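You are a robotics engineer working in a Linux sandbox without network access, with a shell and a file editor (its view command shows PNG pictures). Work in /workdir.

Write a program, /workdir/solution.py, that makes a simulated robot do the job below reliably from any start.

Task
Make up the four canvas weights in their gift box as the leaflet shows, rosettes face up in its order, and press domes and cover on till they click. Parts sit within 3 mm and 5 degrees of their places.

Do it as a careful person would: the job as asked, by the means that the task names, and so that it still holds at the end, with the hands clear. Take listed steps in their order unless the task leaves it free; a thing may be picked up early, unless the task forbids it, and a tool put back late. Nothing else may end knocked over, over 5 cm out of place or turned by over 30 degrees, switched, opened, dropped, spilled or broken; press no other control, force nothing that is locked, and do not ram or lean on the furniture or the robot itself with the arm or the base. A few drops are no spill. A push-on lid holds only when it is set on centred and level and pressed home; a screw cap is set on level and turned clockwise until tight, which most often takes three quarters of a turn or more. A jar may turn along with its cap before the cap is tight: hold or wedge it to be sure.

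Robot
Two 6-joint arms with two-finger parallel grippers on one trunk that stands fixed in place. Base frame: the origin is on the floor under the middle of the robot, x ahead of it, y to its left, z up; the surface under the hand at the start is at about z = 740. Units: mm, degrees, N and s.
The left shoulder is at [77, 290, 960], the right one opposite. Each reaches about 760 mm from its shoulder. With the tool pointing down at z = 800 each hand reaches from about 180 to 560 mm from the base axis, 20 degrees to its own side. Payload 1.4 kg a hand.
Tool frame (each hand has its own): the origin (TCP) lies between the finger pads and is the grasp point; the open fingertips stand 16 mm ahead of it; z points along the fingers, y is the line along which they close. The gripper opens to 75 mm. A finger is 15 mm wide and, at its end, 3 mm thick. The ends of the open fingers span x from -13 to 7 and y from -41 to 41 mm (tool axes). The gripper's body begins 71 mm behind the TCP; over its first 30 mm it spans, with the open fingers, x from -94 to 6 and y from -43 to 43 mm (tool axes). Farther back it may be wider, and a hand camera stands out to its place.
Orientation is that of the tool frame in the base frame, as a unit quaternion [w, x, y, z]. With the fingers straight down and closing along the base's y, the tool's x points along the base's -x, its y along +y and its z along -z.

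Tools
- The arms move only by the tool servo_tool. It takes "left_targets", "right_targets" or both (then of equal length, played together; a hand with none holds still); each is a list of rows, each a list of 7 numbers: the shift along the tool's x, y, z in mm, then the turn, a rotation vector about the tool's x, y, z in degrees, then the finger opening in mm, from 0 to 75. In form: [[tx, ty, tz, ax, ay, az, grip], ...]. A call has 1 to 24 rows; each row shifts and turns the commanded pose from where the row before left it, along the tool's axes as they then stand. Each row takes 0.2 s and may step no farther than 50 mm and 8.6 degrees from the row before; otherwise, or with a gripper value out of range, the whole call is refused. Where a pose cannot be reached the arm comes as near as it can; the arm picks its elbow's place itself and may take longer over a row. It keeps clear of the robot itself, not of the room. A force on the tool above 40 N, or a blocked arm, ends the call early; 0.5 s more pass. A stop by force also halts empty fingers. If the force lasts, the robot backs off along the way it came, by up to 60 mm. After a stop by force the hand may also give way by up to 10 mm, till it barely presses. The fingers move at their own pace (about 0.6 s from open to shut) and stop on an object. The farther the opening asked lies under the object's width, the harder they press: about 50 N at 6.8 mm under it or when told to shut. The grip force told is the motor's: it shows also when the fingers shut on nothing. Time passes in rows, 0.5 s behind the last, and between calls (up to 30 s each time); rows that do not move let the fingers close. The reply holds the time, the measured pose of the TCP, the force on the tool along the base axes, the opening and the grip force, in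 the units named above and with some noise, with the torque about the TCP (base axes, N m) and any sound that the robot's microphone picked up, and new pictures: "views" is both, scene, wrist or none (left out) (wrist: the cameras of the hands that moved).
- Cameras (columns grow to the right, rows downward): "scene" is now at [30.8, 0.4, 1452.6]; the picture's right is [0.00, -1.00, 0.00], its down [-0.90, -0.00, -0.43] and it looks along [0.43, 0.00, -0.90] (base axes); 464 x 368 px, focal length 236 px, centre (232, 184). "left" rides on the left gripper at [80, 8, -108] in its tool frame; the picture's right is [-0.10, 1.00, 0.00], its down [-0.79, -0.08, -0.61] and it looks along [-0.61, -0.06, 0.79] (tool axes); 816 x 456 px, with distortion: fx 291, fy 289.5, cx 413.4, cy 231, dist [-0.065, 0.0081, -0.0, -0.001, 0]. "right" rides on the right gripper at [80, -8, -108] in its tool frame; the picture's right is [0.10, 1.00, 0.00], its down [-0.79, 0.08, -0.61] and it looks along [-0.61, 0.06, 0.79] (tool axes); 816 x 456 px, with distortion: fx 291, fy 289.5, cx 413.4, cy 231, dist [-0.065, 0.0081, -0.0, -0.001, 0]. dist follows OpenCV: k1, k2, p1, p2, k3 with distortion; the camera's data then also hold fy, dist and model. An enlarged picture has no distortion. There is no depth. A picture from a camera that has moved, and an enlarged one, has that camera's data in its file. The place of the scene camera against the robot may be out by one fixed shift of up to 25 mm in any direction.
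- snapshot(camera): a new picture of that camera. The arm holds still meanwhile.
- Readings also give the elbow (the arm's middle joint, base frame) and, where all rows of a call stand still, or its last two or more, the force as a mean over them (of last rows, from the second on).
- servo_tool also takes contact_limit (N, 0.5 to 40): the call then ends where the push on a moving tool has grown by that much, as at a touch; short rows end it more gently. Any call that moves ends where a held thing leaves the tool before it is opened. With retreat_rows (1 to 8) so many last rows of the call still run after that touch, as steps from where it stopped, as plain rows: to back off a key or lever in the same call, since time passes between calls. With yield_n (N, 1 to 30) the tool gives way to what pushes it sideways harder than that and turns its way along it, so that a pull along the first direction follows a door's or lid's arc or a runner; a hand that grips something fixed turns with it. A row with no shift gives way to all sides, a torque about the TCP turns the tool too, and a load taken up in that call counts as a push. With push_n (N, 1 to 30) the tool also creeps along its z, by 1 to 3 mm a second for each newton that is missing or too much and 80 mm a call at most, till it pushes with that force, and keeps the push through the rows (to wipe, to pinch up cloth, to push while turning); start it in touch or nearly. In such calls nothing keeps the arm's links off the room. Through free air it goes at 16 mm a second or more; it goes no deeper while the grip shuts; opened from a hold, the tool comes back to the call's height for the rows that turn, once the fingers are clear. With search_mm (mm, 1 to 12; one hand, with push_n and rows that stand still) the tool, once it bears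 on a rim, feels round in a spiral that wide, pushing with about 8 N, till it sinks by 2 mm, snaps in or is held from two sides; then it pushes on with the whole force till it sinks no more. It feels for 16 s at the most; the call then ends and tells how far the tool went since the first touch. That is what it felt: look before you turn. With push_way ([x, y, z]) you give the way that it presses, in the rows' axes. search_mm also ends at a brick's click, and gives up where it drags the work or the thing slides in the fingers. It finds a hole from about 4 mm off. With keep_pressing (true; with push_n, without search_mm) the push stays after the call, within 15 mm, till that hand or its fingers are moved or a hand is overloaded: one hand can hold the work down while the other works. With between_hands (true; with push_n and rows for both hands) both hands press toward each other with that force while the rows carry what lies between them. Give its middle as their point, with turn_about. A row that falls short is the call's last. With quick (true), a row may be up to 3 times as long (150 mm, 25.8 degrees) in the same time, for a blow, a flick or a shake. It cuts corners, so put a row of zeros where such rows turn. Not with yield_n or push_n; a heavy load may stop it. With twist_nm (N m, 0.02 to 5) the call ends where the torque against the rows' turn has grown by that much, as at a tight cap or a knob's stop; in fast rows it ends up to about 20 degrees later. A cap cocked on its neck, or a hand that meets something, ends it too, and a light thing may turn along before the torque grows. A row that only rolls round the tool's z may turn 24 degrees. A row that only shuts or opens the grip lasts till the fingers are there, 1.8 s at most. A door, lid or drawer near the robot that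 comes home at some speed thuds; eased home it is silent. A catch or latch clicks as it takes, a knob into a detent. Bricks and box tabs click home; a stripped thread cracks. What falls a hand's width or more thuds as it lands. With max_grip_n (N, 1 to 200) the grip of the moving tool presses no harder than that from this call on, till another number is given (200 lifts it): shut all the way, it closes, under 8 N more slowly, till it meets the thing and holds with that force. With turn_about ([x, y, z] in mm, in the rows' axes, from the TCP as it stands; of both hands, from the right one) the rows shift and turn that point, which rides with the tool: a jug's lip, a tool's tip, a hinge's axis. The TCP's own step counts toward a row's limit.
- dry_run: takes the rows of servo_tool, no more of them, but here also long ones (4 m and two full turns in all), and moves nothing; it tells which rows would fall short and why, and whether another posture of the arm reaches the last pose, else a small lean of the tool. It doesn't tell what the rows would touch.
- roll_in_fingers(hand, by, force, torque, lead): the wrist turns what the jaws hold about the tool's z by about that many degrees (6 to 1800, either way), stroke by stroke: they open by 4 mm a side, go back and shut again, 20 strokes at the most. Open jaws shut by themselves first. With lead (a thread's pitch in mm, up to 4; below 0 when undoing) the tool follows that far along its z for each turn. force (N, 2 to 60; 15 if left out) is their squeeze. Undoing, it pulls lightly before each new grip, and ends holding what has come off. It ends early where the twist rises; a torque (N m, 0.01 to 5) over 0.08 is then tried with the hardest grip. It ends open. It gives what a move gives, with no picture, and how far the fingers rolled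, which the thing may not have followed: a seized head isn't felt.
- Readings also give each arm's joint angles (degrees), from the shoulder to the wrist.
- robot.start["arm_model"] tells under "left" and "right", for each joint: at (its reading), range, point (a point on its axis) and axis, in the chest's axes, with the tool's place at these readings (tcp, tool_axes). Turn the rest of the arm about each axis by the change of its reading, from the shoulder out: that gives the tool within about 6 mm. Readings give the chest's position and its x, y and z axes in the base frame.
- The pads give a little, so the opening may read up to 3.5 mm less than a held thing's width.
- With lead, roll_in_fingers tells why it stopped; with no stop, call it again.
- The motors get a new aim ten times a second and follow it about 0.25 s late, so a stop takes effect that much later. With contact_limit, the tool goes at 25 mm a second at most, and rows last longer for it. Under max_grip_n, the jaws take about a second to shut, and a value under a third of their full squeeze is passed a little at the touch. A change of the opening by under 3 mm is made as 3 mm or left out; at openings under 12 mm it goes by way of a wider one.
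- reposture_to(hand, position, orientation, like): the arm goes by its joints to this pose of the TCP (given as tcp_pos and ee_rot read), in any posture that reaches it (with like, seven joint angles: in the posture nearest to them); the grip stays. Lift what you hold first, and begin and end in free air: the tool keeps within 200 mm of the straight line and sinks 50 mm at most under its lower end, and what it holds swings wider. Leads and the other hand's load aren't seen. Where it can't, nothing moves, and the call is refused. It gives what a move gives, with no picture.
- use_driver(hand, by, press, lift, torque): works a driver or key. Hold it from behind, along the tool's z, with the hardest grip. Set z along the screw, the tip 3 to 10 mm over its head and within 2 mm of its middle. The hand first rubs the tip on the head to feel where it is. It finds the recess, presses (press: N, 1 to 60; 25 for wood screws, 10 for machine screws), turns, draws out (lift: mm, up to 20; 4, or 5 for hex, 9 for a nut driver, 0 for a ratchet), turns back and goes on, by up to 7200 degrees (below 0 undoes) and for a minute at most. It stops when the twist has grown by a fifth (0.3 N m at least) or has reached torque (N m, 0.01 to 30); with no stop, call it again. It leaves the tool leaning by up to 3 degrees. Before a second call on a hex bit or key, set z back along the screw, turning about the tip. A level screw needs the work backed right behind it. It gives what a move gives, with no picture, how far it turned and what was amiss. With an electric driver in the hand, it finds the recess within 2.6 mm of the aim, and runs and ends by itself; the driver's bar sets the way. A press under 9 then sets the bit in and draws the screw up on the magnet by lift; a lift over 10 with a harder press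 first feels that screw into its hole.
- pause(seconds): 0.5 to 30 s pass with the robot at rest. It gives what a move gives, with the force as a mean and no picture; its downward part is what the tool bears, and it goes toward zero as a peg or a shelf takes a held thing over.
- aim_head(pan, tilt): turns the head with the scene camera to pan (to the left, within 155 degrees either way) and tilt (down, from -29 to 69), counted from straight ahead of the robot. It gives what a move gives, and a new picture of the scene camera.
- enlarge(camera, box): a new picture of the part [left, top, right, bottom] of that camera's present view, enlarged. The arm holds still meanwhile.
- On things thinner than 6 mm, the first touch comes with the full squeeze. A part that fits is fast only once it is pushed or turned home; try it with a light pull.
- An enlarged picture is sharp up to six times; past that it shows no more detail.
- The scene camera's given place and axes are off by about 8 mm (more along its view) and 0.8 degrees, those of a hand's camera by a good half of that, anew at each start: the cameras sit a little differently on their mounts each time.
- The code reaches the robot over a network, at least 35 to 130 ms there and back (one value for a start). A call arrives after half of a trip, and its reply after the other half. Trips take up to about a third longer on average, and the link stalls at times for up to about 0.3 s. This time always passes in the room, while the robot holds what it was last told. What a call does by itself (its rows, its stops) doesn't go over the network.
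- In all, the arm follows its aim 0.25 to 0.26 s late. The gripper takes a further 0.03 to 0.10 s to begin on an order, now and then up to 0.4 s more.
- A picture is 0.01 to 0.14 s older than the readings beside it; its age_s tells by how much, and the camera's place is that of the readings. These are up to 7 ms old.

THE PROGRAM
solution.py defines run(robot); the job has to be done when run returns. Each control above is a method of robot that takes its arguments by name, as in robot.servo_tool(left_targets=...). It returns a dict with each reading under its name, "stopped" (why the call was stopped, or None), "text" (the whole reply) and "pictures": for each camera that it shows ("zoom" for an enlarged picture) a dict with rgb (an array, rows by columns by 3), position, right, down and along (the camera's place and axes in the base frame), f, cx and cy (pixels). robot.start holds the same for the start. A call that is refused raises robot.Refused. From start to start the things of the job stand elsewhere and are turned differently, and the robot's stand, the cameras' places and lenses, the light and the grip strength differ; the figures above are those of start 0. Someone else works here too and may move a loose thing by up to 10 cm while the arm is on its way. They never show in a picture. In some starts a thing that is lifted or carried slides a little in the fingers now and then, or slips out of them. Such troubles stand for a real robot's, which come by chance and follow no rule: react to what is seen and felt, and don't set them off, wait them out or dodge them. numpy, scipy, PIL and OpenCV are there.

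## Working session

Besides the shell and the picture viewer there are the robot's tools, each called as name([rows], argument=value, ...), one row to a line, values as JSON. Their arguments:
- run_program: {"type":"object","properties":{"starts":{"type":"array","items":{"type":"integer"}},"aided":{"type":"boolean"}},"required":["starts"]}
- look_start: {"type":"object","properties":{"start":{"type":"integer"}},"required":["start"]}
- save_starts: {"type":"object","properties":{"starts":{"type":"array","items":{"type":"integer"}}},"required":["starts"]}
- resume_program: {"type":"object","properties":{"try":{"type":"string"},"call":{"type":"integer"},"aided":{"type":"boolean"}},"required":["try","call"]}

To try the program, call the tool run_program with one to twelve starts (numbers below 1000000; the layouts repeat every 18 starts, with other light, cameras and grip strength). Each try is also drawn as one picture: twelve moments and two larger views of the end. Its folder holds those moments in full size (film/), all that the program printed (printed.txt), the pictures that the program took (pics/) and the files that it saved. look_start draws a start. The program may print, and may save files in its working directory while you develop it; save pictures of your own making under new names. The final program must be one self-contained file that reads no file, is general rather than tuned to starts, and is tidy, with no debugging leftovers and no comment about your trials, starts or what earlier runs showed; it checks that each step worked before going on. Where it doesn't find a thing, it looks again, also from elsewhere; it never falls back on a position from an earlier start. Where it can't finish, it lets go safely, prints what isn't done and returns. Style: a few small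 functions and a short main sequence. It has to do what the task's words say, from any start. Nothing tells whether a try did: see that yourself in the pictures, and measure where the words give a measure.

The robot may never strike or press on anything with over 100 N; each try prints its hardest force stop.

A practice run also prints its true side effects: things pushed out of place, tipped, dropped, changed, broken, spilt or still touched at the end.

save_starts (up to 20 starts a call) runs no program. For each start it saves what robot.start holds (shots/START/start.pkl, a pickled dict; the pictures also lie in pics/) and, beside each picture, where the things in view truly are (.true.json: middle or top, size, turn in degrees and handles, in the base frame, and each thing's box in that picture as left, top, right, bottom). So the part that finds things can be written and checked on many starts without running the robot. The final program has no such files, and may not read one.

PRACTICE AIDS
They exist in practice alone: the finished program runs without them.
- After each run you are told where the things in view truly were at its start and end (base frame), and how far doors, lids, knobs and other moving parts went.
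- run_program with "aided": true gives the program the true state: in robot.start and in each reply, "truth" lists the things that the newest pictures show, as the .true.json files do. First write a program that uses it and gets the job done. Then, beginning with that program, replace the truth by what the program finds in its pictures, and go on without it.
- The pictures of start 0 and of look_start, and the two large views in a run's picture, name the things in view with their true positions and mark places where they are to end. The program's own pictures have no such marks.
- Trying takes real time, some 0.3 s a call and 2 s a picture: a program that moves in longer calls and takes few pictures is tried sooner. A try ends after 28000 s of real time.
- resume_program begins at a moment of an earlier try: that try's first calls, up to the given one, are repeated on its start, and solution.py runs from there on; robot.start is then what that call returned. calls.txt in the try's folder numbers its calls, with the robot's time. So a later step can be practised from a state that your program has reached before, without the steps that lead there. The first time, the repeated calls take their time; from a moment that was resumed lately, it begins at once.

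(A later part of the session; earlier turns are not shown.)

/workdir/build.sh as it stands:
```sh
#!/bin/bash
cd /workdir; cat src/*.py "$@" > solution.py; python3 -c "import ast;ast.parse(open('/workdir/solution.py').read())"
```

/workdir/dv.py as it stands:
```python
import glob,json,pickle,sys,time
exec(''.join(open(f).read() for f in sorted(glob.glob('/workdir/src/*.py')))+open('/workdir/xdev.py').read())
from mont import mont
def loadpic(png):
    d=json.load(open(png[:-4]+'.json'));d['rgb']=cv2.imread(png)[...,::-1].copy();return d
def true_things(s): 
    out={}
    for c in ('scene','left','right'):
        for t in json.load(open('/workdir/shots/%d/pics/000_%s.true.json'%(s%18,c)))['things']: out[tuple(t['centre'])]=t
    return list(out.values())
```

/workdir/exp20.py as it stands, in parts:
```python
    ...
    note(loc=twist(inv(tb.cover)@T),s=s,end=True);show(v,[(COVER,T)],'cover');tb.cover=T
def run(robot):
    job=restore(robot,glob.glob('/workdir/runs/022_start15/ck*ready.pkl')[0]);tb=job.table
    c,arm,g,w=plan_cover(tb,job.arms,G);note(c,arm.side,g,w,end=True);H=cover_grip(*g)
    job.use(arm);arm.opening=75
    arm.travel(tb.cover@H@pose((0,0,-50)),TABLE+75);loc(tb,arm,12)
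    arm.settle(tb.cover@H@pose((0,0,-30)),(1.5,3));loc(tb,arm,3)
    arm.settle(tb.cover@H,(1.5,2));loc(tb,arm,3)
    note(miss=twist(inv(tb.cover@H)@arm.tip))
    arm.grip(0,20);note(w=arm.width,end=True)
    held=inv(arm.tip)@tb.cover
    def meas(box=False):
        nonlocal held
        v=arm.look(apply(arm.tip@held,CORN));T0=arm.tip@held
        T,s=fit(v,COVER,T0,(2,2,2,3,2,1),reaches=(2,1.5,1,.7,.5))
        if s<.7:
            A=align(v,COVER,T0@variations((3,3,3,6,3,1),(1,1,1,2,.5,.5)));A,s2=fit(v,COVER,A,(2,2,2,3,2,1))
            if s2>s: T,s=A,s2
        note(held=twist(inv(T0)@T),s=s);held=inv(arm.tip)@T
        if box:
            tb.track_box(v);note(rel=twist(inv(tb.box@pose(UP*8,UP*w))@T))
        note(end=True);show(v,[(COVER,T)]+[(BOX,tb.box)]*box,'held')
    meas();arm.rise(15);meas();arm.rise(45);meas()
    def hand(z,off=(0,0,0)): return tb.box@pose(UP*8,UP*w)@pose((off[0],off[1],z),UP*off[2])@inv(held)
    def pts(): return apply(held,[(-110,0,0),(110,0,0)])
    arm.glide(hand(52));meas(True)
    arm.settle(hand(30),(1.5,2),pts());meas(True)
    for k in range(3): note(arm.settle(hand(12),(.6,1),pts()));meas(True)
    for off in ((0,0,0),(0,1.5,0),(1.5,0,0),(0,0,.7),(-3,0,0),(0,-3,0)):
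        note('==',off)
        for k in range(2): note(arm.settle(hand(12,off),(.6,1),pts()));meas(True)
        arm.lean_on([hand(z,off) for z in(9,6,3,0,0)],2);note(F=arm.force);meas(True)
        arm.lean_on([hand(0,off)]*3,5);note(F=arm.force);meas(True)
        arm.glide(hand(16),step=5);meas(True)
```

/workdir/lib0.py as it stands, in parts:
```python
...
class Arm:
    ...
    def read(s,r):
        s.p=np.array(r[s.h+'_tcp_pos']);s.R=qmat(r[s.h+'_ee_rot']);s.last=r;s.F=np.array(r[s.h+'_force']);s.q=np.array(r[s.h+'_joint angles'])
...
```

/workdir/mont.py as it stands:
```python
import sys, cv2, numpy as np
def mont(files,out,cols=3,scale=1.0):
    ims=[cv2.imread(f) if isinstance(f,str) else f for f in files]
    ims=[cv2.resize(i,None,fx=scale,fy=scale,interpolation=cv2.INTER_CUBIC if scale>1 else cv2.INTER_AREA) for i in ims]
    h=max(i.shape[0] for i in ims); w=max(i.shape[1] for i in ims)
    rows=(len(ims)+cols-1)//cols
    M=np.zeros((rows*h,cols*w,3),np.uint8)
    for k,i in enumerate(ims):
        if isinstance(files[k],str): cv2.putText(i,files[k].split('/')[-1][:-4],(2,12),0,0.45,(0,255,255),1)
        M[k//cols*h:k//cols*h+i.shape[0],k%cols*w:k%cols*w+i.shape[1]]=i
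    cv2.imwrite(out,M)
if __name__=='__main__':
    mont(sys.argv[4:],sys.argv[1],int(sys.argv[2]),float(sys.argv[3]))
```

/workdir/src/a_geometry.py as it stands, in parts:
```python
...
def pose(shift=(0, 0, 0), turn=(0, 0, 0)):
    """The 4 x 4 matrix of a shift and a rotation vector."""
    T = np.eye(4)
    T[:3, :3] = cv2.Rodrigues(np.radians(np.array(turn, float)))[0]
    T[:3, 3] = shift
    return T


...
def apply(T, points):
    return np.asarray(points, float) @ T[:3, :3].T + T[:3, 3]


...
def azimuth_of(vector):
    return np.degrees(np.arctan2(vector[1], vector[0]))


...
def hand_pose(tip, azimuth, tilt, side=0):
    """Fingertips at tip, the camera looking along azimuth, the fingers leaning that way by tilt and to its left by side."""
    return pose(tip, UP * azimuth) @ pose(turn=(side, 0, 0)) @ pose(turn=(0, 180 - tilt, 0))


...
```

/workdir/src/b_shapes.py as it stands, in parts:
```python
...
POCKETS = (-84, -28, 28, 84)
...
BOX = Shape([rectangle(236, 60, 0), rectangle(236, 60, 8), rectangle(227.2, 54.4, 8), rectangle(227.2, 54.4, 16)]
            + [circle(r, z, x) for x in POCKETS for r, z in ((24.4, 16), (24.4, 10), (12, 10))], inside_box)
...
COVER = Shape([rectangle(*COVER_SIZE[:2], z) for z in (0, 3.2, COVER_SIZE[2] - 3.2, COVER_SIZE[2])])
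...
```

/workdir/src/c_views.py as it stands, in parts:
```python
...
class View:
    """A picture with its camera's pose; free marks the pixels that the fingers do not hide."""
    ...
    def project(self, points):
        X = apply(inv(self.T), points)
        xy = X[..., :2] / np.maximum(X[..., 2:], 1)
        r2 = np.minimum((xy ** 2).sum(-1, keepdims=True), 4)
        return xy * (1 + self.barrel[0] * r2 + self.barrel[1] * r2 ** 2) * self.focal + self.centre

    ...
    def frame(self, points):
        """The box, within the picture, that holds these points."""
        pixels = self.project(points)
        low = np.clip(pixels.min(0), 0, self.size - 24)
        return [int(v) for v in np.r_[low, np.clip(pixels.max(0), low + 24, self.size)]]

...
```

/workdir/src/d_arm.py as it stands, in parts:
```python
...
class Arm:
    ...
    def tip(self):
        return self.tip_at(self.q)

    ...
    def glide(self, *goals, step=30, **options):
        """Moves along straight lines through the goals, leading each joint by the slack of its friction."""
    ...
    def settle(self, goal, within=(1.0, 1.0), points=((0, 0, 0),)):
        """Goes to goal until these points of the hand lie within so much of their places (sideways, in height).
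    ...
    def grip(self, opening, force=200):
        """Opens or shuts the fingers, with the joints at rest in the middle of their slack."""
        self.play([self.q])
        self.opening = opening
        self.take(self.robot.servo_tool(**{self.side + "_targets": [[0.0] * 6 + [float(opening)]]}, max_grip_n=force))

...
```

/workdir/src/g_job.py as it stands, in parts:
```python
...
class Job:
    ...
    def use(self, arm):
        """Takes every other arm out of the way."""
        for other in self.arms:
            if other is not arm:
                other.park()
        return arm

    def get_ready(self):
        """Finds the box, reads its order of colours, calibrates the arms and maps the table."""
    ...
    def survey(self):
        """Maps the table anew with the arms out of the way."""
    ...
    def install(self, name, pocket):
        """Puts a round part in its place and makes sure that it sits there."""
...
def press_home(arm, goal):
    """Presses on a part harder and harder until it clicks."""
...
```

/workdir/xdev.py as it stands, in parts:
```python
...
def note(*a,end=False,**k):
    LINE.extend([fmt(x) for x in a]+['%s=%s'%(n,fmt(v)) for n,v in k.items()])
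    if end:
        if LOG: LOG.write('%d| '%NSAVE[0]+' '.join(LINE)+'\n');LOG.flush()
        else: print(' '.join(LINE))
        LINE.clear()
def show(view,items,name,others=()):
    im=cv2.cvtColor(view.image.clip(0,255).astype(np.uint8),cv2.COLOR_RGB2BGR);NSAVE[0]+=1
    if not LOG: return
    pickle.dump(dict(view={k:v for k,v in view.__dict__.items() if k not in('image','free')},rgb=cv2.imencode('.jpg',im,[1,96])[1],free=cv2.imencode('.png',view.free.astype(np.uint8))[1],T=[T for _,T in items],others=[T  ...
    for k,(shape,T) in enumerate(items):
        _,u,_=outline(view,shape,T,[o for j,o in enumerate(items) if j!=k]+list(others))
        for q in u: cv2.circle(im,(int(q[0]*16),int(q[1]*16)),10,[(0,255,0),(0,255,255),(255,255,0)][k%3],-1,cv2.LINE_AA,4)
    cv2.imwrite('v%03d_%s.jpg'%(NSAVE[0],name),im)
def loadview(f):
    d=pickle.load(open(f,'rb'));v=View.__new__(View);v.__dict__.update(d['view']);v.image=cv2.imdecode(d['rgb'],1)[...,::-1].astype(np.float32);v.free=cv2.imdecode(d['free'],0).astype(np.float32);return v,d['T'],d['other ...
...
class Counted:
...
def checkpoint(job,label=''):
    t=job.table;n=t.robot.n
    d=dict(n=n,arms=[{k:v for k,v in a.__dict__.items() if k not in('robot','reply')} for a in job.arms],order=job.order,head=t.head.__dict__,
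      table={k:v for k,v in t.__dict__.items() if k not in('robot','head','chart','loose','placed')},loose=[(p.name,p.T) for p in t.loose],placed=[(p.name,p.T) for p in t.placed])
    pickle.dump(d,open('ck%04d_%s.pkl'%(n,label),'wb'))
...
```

View /tmp/m.jpg

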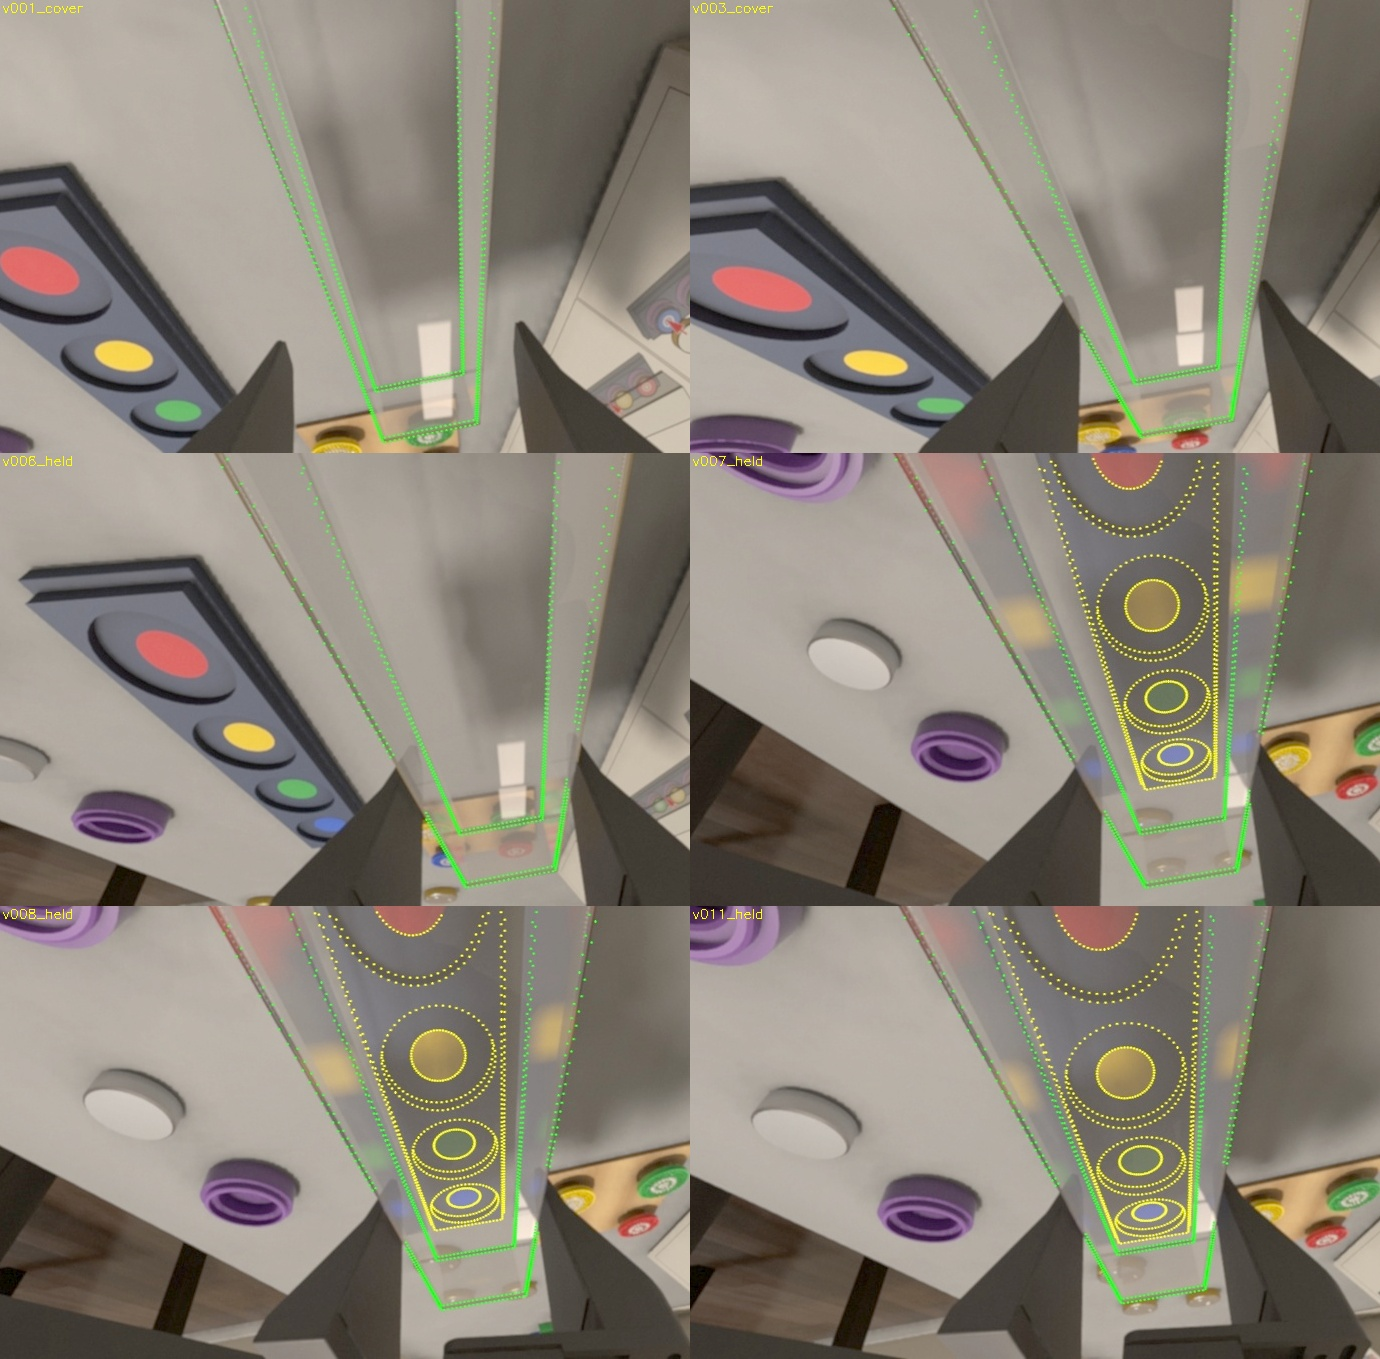

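```bash
cd /workdir; r=runs/031_start15; tail -n +25 $r/log.txt | sed 's/held=\[[^]]*\]//' | cut -c1-200; cat > m_c.py <<'E'
from dv import *
ims=[]
for f in sys.argv[1:]:
    v,Ts,_=loadview(f);im=v.image[...,::-1];im=np.clip((im-np.percentile(im,2))/(np.percentile(im,99)-np.percentile(im,2))*255,0,255).astype(np.uint8)
    c=v.project(Ts[0][:3,3]).astype(int);x0=int(np.clip(c[0]-230,0,356));ims.append(cv2.resize(im[:,x0:x0+460],None,fx=1.5,fy=1.5,interpolation=cv2.INTER_CUBIC))
mont(ims,'/tmp/m.jpg',2)
E
python3 m_c.py $r/v003_cover.pkl $r/v006_held.pkl $r/v011_held.pkl $r/v015_held.pkl
```

```text
22| True  s=0.53 box=0.65 moved=[-0.3 -0.4 -0.3] rel=[2.3 -0.5 13.1 -0.7 -0.8 -0.0]
23| F=[-3.3 1.6 7.7]  s=0.57 box=0.61 moved=[-0.5 0.2 -1.9] rel=[2.6 4.1 7.8 0.3 -0.6 -0.2]
24| F=[-1.2 0.7 10.8]  s=0.57 box=0.61 moved=[-0.3 0.1 -0.5] rel=[2.4 4.1 7.8 0.3 -0.6 -0.2]
25|  s=0.58 box=0.63 moved=[1.2 0.1 2.4] rel=[3.9 4.7 7.9 0.9 -0.1 0.3]
26| == (0, 0, 0.7) True  s=0.55 box=0.70 moved=[-1.3 -0.9 -0.6] rel=[0.7 -2.0 13.2 -0.7 0.3 0.8]
27| True  s=0.55 box=0.69 moved=[0.0 -0.2 0.4] rel=[-3.1 -2.0 11.6 -3.6 1.7 1.3]
28| F=[-4.5 2.7 7.1]  s=0.62 box=0.62 moved=[0.1 1.1 -1.2] rel=[0.4 5.1 4.7 0.0 0.1 0.6]
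29| F=[-3.5 1.8 10.0]  s=0.68 box=0.66 moved=[0.1 0.3 -0.8] rel=[-0.3 5.1 4.8 0.6 0.1 0.6]
30|  s=0.63 box=0.78 moved=[1.5 0.4 2.4] rel=[2.6 1.3 10.5 0.5 -0.3 -0.1]
31| == (-3, 0, 0) True  s=0.67 box=0.78 moved=[-0.4 -0.8 -0.4] rel=[-1.6 -1.3 13.5 0.2 1.0 0.3]
32| True  s=0.61 box=0.76 moved=[-0.1 0.6 0.3] rel=[-5.5 -3.5 13.0 -0.2 1.9 0.0]
33| F=[0.5 -1.2 2.0]  s=0.56 box=0.77 moved=[-1.4 -0.7 -1.3] rel=[-0.2 1.8 1.3 3.5 2.6 -0.1]
34| F=[3.4 -0.7 10.1]  s=0.53 box=0.69 moved=[-1.3 -0.6 0.3] rel=[-1.8 0.8 -0.7 -2.1 1.4 0.9]
35|  s=0.70 box=0.75 moved=[-0.6 3.6 0.1] rel=[-6.2 1.7 10.9 0.3 -1.1 -0.3]
36| == (0, -3, 0) True  s=0.71 box=0.83 moved=[-0.0 -0.4 0.9] rel=[-0.2 -3.5 11.7 0.4 0.0 -0.0]
37| True  s=0.73 box=0.81 moved=[-0.2 -0.0 0.1] rel=[-0.2 -3.5 11.7 0.3 0.0 -0.0]
38| F=[-0.1 0.2 5.6]  s=0.66 box=0.65 moved=[-1.5 -0.9 -1.1] rel=[0.5 -0.3 3.4 0.9 0.3 -0.3]
39| F=[0.2 1.0 9.0]  s=0.66 box=0.66 moved=[-0.7 -0.3 -0.6] rel=[-0.3 -0.3 3.2 0.8 0.2 -0.3]
40|  s=0.69 box=0.70 moved=[1.1 0.1 1.4] rel=[3.3 5.4 7.5 1.5 -0.5 0.0]
```

View /tmp/m.jpg

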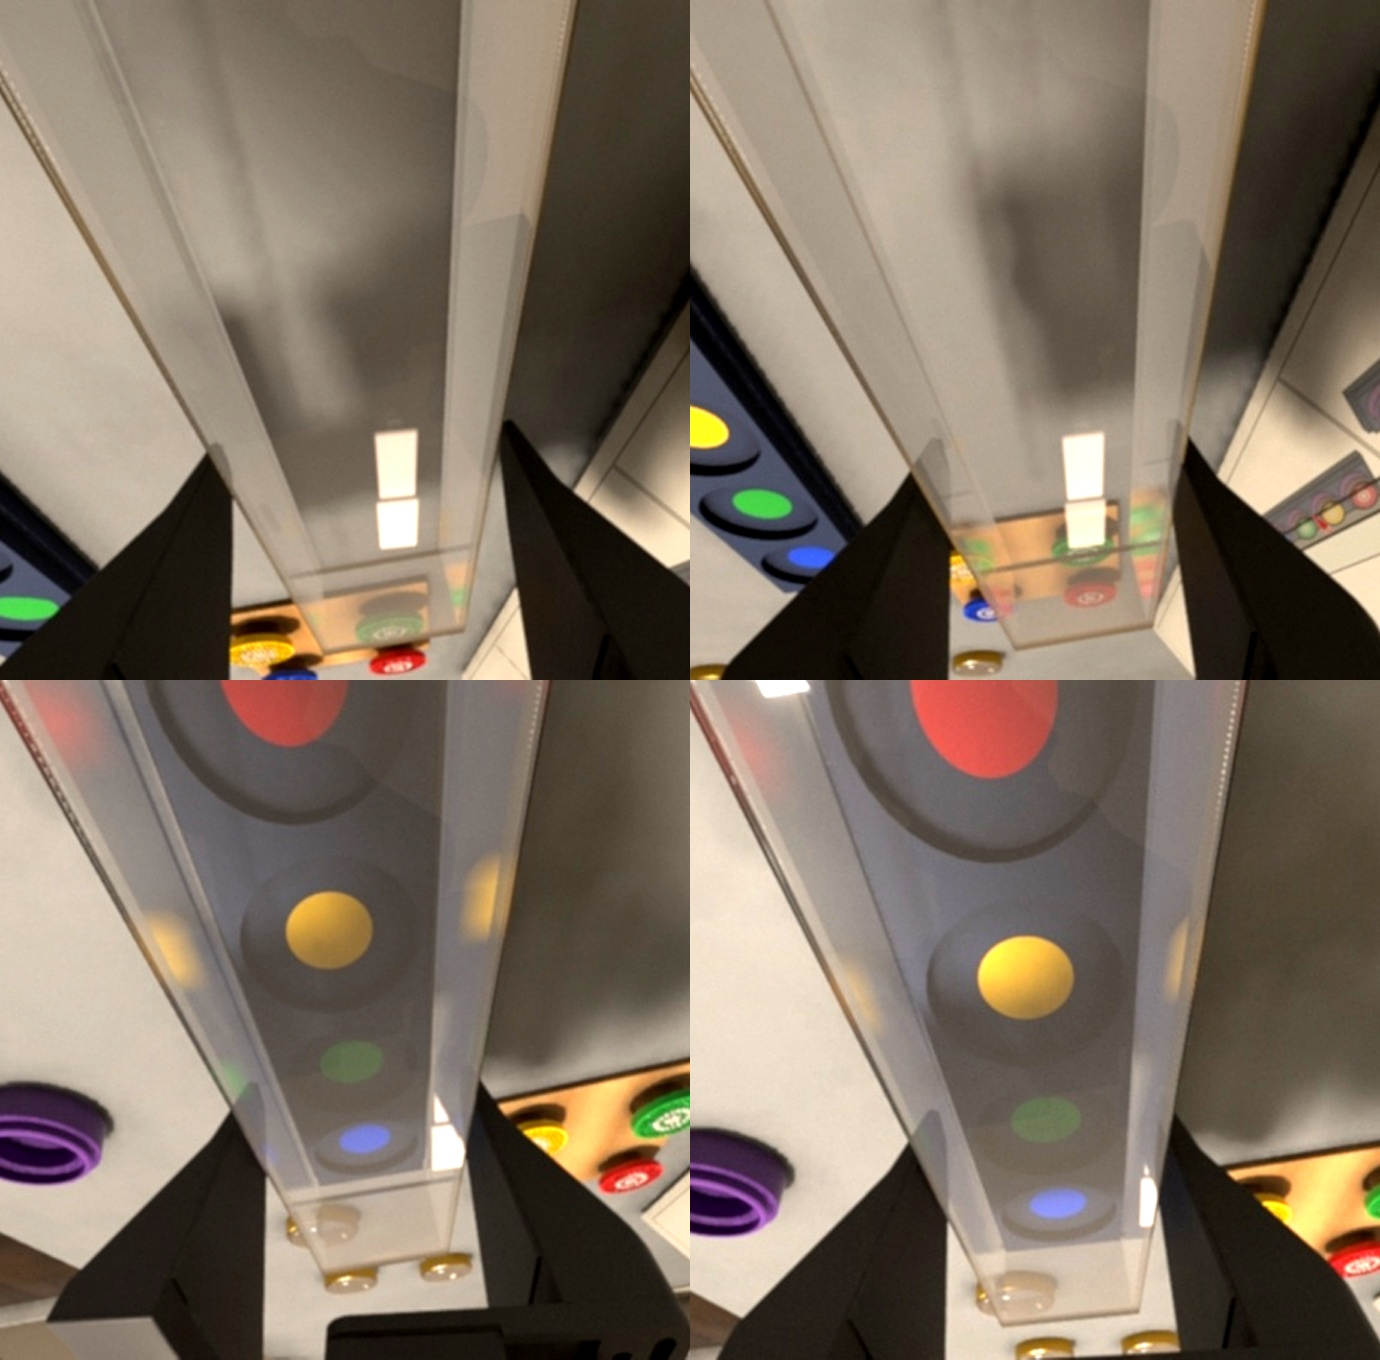

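```bash
cd /workdir
python3 - <<'E'
s=open('exp20.py').read()
a=s.index("def run(robot):");b=s.index("    c,arm,g,w=plan_cover");c=s.index("    arm.glide(hand(52))")
s=s[:a]+'''def run(robot):
    job=Job(Counted(robot));tb=job.table;job.get_ready();checkpoint(job,'ready')
    for stage in ('shell','slug','disc','dome'):
        for k,x in enumerate(POCKETS): job.install(job.order[k] if stage=='disc' else stage,x)
        checkpoint(job,stage)
    job.survey();checkpoint(job,'round')
    def head():
        v=View(tb.robot.enlarge(camera='scene',box=tb.head.frame(apply(inv(tb.correction)@tb.box,list(product((-135,135),(-45,45),(0,90))))))['pictures']['zoom'],tb.correction)
        show(v,[(COVER,arm.tip@held),(BOX,tb.box)],'head')
'''+s[b:c]+'''    arm.glide(hand(52));meas(True);head()
    arm.settle(hand(44),(1.5,2),pts());meas(True);head()
    arm.settle(hand(25),(1.5,2),pts());meas(True);head()
    for k in range(2): note(arm.settle(hand(12),(.6,1),pts()));meas(True);head()
    note(arm.settle(hand(2),(.6,1),pts()));meas(True);head()
    arm.grip(75);T=arm.tip@held;arm.glide(arm.tip@pose((0,0,-45)),step=8);held=inv(arm.tip)@T;meas(True);head()
    note(press_home(arm,hand_pose(apply(tb.box,(0,0,49)),azimuth_of(-arm.tip[:3,0]),g[2],g[3])),end=True);held=inv(arm.tip)@T;head()
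    job.use(None);held=inv(arm.tip)@T;head()
'''
open('exp21.py','w').write(s)
E
./build.sh xdev.py exp21.py
```

```text
(no output)
```

run_program(starts=[15,19,30])

```text
start 15: the program crashed; ended at 1888 s after 1378 calls; force stops 0; side effects: weight dome is still touched; picture: runs/032_start15/film.png
truly, at the start (base frame, mm): gift box base middle [415.0, 11.0, 748.0], turned -92.0 degrees; weight shell middle [260.0, 212.0, 750.0], turned 125.0 degrees; steel slug middle [593.0, 257.0, 746.0], turned -149.0 degrees; rosette disc middle [565.0, -161.0, 757.0], turned -87.0 degrees; weight shell middle [322.0, 121.0, 750.0], turned -41.0 degrees; steel slug middle [277.0, 41.0, 746.0], turned -21.0 degrees; rosette disc middle [492.0, -95.0, 757.0], turned -87.0 degrees; weight shell middle [283.0, -28.0, 750.0], turned 59.0 degrees; steel slug middle [403.0, 191.0, 746.0], turned -62.0 degrees; rosette disc middle [562.0, -92.0, 757.0], turned -87.0 degrees; weight shell middle [422.0, 270.0, 750.0], turned -89.0 degrees; steel slug middle [286.0, 310.0, 746.0], turned -24.0 degrees; rosette disc middle [495.0, -165.0, 757.0], turned -87.0 degrees; gold-rimmed dome middle [456.0, -326.0, 749.0], turned -40.0 degrees; gold-rimmed dome middle [243.0, -271.0, 749.0], turned -101.0 degrees; gold-rimmed dome middle [370.0, -180.0, 749.0], turned -18.0 degrees
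truly, at the end (base frame, mm): gift box base middle [421.0, 14.0, 748.0], turned -91.0 degrees; weight shell middle [422.0, 42.0, 760.0], turned 84.0 degrees; rosette disc middle [422.0, 98.0, 769.0], turned -52.0 degrees; weight shell middle [421.0, -14.0, 760.0], turned -122.0 degrees; steel slug middle [418.0, -70.0, 760.0], turned -31.0 degrees; rosette disc middle [422.0, 42.0, 769.0], turned -52.0 degrees; weight shell middle [418.0, -70.0, 760.0], turned 40.0 degrees; steel slug middle [421.0, -14.0, 760.0], turned -161.0 degrees; rosette disc middle [421.0, -14.0, 769.0], turned -55.0 degrees; weight shell middle [423.0, 98.0, 760.0], turned -156.0 degrees; steel slug middle [423.0, 99.0, 760.0], turned -73.0 degrees; rosette disc middle [418.0, -70.0, 769.0], turned -89.0 degrees; gold-rimmed dome middle [418.0, -70.0, 775.0], turned 16.0 degrees; gold-rimmed dome middle [111.0, -562.0, 970.0], turned 172.0 degrees; gold-rimmed dome middle [347.0, 89.0, 749.0], turned -68.0 degrees; gold-rimmed dome middle [414.0, -21.0, 774.0], turned -53.0 degrees
Traceback (most recent call last):
  File "solution.py", line 1286, in run
    for k,x in enumerate(POCKETS): job.install(job.order[k] if stage=='disc' else stage,x)
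                                   ~~~~~~~~~~~^^^^^^^^^^^^^^^^^^^^^^^^^^^^^^^^^^^^^^^^^^^^
  File "solution.py", line 968, in install
    raise Trouble(f"the {name} part does not get into its place")
<run_path>.Trouble: the dome part does not get into its place

start 19: the program crashed; ended at 465 s after 245 calls; force stops 0; side effects: none; picture: runs/032_start19/film.png
truly, at the start (base frame, mm): gift box base middle [536.0, -84.0, 748.0], turned -88.0 degrees; weight shell middle [557.0, 154.0, 750.0], turned 49.0 degrees; steel slug middle [658.0, 101.0, 746.0], turned -34.0 degrees; rosette disc middle [651.0, -354.0, 757.0], turned -99.0 degrees; weight shell middle [401.0, 164.0, 750.0], turned -78.0 degrees; steel slug middle [671.0, 189.0, 746.0], turned -20.0 degrees; rosette disc middle [594.0, -273.0, 757.0], turned -99.0 degrees; weight shell middle [473.0, 163.0, 750.0], turned -90.0 degrees; steel slug middle [358.0, 84.0, 746.0], turned -113.0 degrees; rosette disc middle [663.0, -285.0, 757.0], turned -99.0 degrees; weight shell middle [393.0, 13.0, 750.0], turned -68.0 degrees; steel slug middle [436.0, 102.0, 746.0], turned -95.0 degrees; rosette disc middle [582.0, -342.0, 757.0], turned -99.0 degrees; gold-rimmed dome middle [353.0, -91.0, 749.0], turned 27.0 degrees; gold-rimmed dome middle [368.0, -351.0, 749.0], turned -161.0 degrees; gold-rimmed dome middle [420.0, -227.0, 749.0], turned -160.0 degrees
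truly, at the end (base frame, mm): gift box base middle [536.0, -84.0, 748.0], turned -88.0 degrees; weight shell middle [557.0, 154.0, 750.0], turned 49.0 degrees; steel slug middle [658.0, 101.0, 746.0], turned -34.0 degrees; rosette disc middle [651.0, -354.0, 757.0], turned -99.0 degrees; weight shell middle [401.0, 164.0, 750.0], turned -78.0 degrees; steel slug middle [671.0, 189.0, 746.0], turned -20.0 degrees; rosette disc middle [594.0, -273.0, 757.0], turned -99.0 degrees; weight shell middle [473.0, 163.0, 750.0], turned -90.0 degrees; steel slug middle [358.0, 84.0, 746.0], turned -113.0 degrees; rosette disc middle [663.0, -285.0, 757.0], turned -99.0 degrees; weight shell middle [393.0, 13.0, 750.0], turned -68.0 degrees; steel slug middle [436.0, 102.0, 746.0], turned -95.0 degrees; rosette disc middle [582.0, -342.0, 757.0], turned -99.0 degrees; gold-rimmed dome middle [353.0, -91.0, 749.0], turned 27.0 degrees; gold-rimmed dome middle [368.0, -351.0, 749.0], turned -161.0 degrees; gold-rimmed dome middle [420.0, -227.0, 749.0], turned -160.0 degrees
Traceback (most recent call last):
  File "solution.py", line 1286, in run
    for k,x in enumerate(POCKETS): job.install(job.order[k] if stage=='disc' else stage,x)
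                                   ~~~~~~~~~~~^^^^^^^^^^^^^^^^^^^^^^^^^^^^^^^^^^^^^^^^^^^^
  File "solution.py", line 968, in install
    raise Trouble(f"the {name} part does not get into its place")
<run_path>.Trouble: the shell part does not get into its place

start 30: the program crashed; ended at 689 s after 395 calls; force stops 0; side effects: none; picture: runs/032_start30/film.png
truly, at the start (base frame, mm): gift box base middle [395.0, 43.0, 748.0], turned -48.0 degrees; weight shell middle [304.0, 200.0, 750.0], turned 62.0 degrees; rosette disc middle [531.0, -231.0, 757.0], turned -90.0 degrees; weight shell middle [311.0, 277.0, 750.0], turned -83.0 degrees; steel slug middle [382.0, 192.0, 746.0], turned 8.0 degrees; rosette disc middle [460.0, -162.0, 757.0], turned -90.0 degrees; weight shell middle [579.0, 222.0, 750.0], turned 97.0 degrees; steel slug middle [582.0, 294.0, 746.0], turned -41.0 degrees; rosette disc middle [530.0, -161.0, 757.0], turned -90.0 degrees; weight shell middle [380.0, 287.0, 750.0], turned -96.0 degrees; steel slug middle [476.0, 234.0, 746.0], turned -147.0 degrees; rosette disc middle [461.0, -232.0, 757.0], turned -90.0 degrees; gold-rimmed dome middle [337.0, -319.0, 749.0], turned -92.0 degrees; gold-rimmed dome middle [366.0, -249.0, 749.0], turned -86.0 degrees; gold-rimmed dome middle [327.0, -173.0, 749.0], turned -131.0 degrees; gold-rimmed dome middle [611.0, -284.0, 749.0], turned 129.0 degrees
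truly, at the end (base frame, mm): gift box base middle [395.0, 44.0, 748.0], turned -48.0 degrees; weight shell middle [451.0, -18.0, 760.0], turned 44.0 degrees; steel slug middle [642.0, 284.0, 746.0], turned 35.0 degrees; rosette disc middle [531.0, -231.0, 757.0], turned -90.0 degrees; weight shell middle [376.0, 65.0, 760.0], turned -117.0 degrees; steel slug middle [382.0, 192.0, 746.0], turned 8.0 degrees; rosette disc middle [460.0, -162.0, 757.0], turned -90.0 degrees; weight shell middle [413.0, 23.0, 760.0], turned 174.0 degrees; steel slug middle [582.0, 294.0, 746.0], turned -41.0 degrees; rosette disc middle [530.0, -161.0, 757.0], turned -90.0 degrees; weight shell middle [339.0, 107.0, 760.0], turned -133.0 degrees; steel slug middle [476.0, 234.0, 746.0], turned -147.0 degrees; rosette disc middle [461.0, -232.0, 757.0], turned -90.0 degrees; gold-rimmed dome middle [337.0, -319.0, 749.0], turned -92.0 degrees; gold-rimmed dome middle [366.0, -249.0, 749.0], turned -86.0 degrees; gold-rimmed dome middle [327.0, -173.0, 749.0], turned -131.0 degrees
Traceback (most recent call last):
  File "solution.py", line 1286, in run
    for k,x in enumerate(POCKETS): job.install(job.order[k] if stage=='disc' else stage,x)
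                                   ~~~~~~~~~~~^^^^^^^^^^^^^^^^^^^^^^^^^^^^^^^^^^^^^^^^^^^^
  File "solution.py", line 968, in install
    raise Trouble(f"the {name} part does not get into its place")
<run_path>.Trouble: the slug part does not get into its place
```

```bash
cd /workdir; cat > lg.sh <<'E'
#!/bin/bash
# brief log: plans and troubles only
grep -oE "^[0-9]+\||== .*|TROUBLE.*|BLOCKED|rub \[[^]]*\]|heard=[a-z]*|map .*|BOX=\[[^]]*\]|stopped=.*" runs/$1/log.txt | tr '\n' ' ' | sed -E 's/([0-9]+\| )+([0-9]+\|)/\n\2/g' | cut -c1-${2:-200}
echo
E
chmod +x lg.sh; echo 19; head -30 runs/032_start19/log.txt | cut -c1-230; echo 30; ./lg.sh 032_start30 | head -24; echo 15;  ./lg.sh 032_start15 130 | head -50
```

```text
19
0| ['red', 'yellow', 'green', 'blue'] [535.6 -84.2 756.5]
5| sup=0.93 sup=0.90 sup=0.91 sup=0.94 sup=0.94 right off=[-0.0 0.1 0.5 -0.8 0.8 0.8] stand=[-0.0 -0.2 2.0 -0.0 -0.2 0.0] mount=[1.4 -1.3 -2.0 0.1 -0.1 -0.4]
8| sup=0.91 sup=0.93 sup=0.92 left off=[0.2 0.1 0.2 0.0 3.0 -1.0] stand=[-0.1 -2.4 -0.4 0.6 -0.3 0.0] mount=[4.6 -0.8 0.1 0.1 0.0 -0.1]
8| map re654,-352 ye595,-273 gr665,-283 bl585,-342 sh469,161 sh554,154 sh391,9 sh397,161 do352,-96 do421,-230 do371,-355 do460,-446 sl355,79 sl432,98 sl664,1
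8| == shell -84 left 2.81 28 -22
10| loc=[-0.3 -0.3 -0.5] z=-0.48 sup=0.93 looks=0.50 loc=[0.4 1.1 -0.1] z=-0.55 sup=0.93 looks=0.17 TROUBLE the shell part is not where it was
10| BOX=[0.1 -0.0 -0.1] map re654,-352 ye595,-273 gr665,-283 bl585,-342 sh398,161 sh469,161 sh391,9 sh554,154 do352,-96 do421,-230 do371,-355 do460,-446 sl355,79 sl432,98 sl664,1
10| == shell -84 left 2.80 28 -18
12| loc=[0.1 -0.6 -0.4] z=-0.36 sup=0.93 looks=0.63 loc=[0.4 2.4 0.2] z=-0.13 sup=0.89 looks=0.23 TROUBLE the shell part is not where it was
12| BOX=[0.1 -0.0 -0.1] map re654,-352 ye595,-273 gr665,-283 bl585,-342 sh398,161 sh469,161 sh391,9 sh554,154 do352,-96 do421,-230 do371,-355 do460,-446 sl355,79 sl432,98 sl664,1
12| == shell -84 left 2.80 28 -18
14| loc=[0.0 -0.4 -0.4] z=-0.36 sup=0.91 looks=0.58 loc=[0.7 2.0 0.3] z=-0.10 sup=0.91 looks=0.27 TROUBLE the shell part is not where it was
14| BOX=[0.1 -0.0 -0.1] map re654,-352 ye595,-273 gr665,-283 bl585,-342 sh469,161 sh554,154 sh391,9 sh398,161 do352,-96 do421,-230 do371,-355 do460,-446 sl355,79 sl432,98 sl664,1
14| == shell -84 left 2.81 28 -22
15| loc=[-0.9 -0.3 -0.9] z=-0.88 sup=0.91 looks=0.46 TROUBLE the shell part is not where it was
15| BOX=[0.0 -0.0 -0.1] map re654,-352 ye595,-273 gr665,-283 bl585,-342 sh398,161 sh469,161 sh554,154 sh391,9 do352,-96 do421,-230 do371,-355 do460,-446 sl355,79 sl432,98 sl664,1
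15| == shell -84 left 2.80 28 -18
17| loc=[0.1 -0.3 -0.0] z=-0.04 sup=0.92 looks=0.60 loc=[0.5 2.0 -0.1] z=-0.16 sup=0.90 looks=0.26 TROUBLE the shell part is not where it was
17| BOX=[0.1 -0.0 -0.1] map re654,-352 ye596,-273 gr665,-283 bl585,-342 sh469,161 sh554,154 sh391,9 sh397,161 do352,-96 do421,-230 do371,-355 do460,-446 sl355,79 sl432,98 sl664,1
17| == shell -84 left 2.81 28 -22
18| loc=[-0.2 0.1 -0.4] z=-0.44 sup=0.93 looks=0.47 TROUBLE the shell part is not where it was
18| BOX=[0.1 -0.0 -0.1] map re654,-352 ye595,-273 gr665,-283 bl585,-342 sh398,161 sh469,161 sh391,9 sh554,154 do352,-96 do421,-230 do371,-355 do460,-446 sl355,79 sl432,98 sl664,1
18| == shell -84 left 2.80 28 -18
20| loc=[0.2 -0.5 -0.1] z=-0.13 sup=0.91 looks=0.62 loc=[0.5 2.1 0.2] z=0.07 sup=0.90 looks=0.23 TROUBLE the shell part is not where it was
20| BOX=[0.0 -0.0 -0.1] map re654,-352 ye595,-273 gr665,-283 bl585,-342 sh398,161 sh469,161 sh554,154 sh391,9 do352,-96 do421,-230 do371,-355 do460,-446 sl355,79 sl432,98 sl664,1
20| == shell -84 left 2.80 28 -18
22| loc=[-0.1 -0.5 -0.5] z=-0.52 sup=0.92 looks=0.68 loc=[0.2 0.2 0.3] z=-0.20 sup=0.89 looks=0.25 TROUBLE the shell part is not where it was
22| BOX=[0.1 -0.0 -0.1] map re654,-352 ye595,-273 gr665,-283 bl585,-342 sh398,161 sh469,161 sh554,154 sh391,9 do352,-96 do421,-230 do371,-355 do460,-446 sl355,79 sl432,98 sl664,1
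22| == shell -84 left 2.80 28 -18
24| loc=[0.0 -0.5 -0.2] z=-0.16 sup=0.92 looks=0.60 loc=[-0.0 0.4 -0.2] z=-0.35 sup=0.90 looks=0.25 TROUBLE the shell part is not where it was
30

12| map re519,-220 ye448,-150 gr518,-149 bl449,-220 sh300,289 sh294,213 sh567,233 sh369,299 do315,-160 do325,-308 do354,-237 do599,-273 sl370,204 sl464,246 sl 12| == shell -84 left 0.11 0 0 
19| == shell -28 left 0.11 0 -2 
25| == shell 28 left 2.09 0 -115 
31| == shell 84 left 1.41 10 -20 
37| == slug -84 left 1.76 0 -107 38| TROUBLE the slug part is not where it was 38| BOX=[-2.5 1.9 -0.5] map re519,-220 ye448,-150 gr518,-149 bl449,-220 do315,-160 do325,-308 do354,-237 do599,-273 sl370

15

12| map re553,-173 ye481,-106 gr551,-104 bl483,-176 sh418,261 sh274,-37 sh253,204 sh315,112 do230,-278 do358,-190 do356,-320 do442
17| == shell -28 left 0.72 0 -36 
23| == shell 28 left 0.30 0 -26 
28| == shell 84 left 0.43 0 -6 
33| == slug -84 right 0.13 0 57 
39| == slug -28 left 0.72 0 -19 
46| == slug 28 left 2.17 20 -6 
52| == slug 84 left 0.29 0 0 
59| == blue -84 right 0.52 0 46 
64| == green -28 right 2.66 20 21 
72| rub [0.7 3.1 0.0] 
73| == yellow 28 right 1.17 10 24 
79| == red 84 right 2.01 20 14 
82| BLOCKED 
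85| rub [3.7 3.2 0.0] 
86| == dome -84 right 0.15 0 -5 
90| BLOCKED 91| BLOCKED 
94| heard=snap 94| == dome -28 right 0.34 0 -3 
97| BLOCKED 98| BLOCKED 99| BLOCKED 100| BLOCKED 101| BLOCKED 102| BLOCKED 
105| rub [6.6 7.2 0.0] 
106| rub [6.4 7.2 0.0] 
107| rub [6.7 7.7 0.0] 
108| rub [6.7 7.6 0.0] 
109| rub [6.7 7.5 0.0] 109| TROUBLE the dome part does not go home 109| BOX=[-0.0 1.2 -0.1] map do230,-278 do358,-190 
110| rub [6.6 7.3 0.0] 
111| rub [6.6 7.4 0.0] 
112| BOX=[1.3 0.1 1.4] map do230,-278 do358,-190 112| == dome -28 right 3.07 -12 7 
117| BLOCKED 118| BLOCKED 119| BLOCKED 120| BLOCKED 121| BLOCKED 122| BLOCKED TROUBLE the dome part does not come to rest over its
130| TROUBLE the dome part does not come to rest over its seat 130| BOX=[-1.3 1.6 -1.1] map do358,-190 130| == down [300.0 0.0 740
131| rub [6.2 10.3 0.0] 
132| rub [6.1 9.9 0.0] 
133| rub [6.2 10.0 0.0] 
134| rub [6.0 10.1 0.0] 
135| rub [6.1 9.8 0.0] 135| TROUBLE the dome part does not go home 135| BOX=[-0.8 0.6 0.1] map do296,-2 do358,-190 
136| rub [5.9 9.9 0.0] 
137| rub [5.8 10.1 0.0] 
138| rub [6.1 9.7 0.0] 
139| rub [6.0 9.8 0.0] 
140| rub [6.1 9.7 0.0] 140| TROUBLE the dome part does not go home 140| BOX=[0.7 -1.3 0.3] map do296,-2 do358,-190 
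141| BOX=[-0.7 0.9 -0.5] map do296,-2 do358,-190 141| == dome -28 right 0.42 0 20 
151| TROUBLE the dome part does not come to rest over its seat 151| BOX=[0.4 0.5 -0.6] map do296,-2 
152| BLOCKED 153| BLOCKED 
155| BLOCKED 156| BLOCKED 157| BLOCKED 158| BLOCKED 159| TROUBLE the dome part does not come to rest over its seat 159| BOX=[-0.1 
160| rub [6.5 8.3 0.0] 
161| rub [6.4 7.6 0.0] 
162| rub [5.9 7.2 0.0] 
163| rub [6.1 7.1 0.0] 
164| rub [5.7 7.2 0.0] 164| TROUBLE the dome part does not go home 164| BOX=[0.7 -0.3 -0.7] map do296,-2 do339,79 
165| BOX=[-0.9 0.9 -0.1] map do296,-2 do339,79 165| == dome -28 right 0.51 0 51 
```

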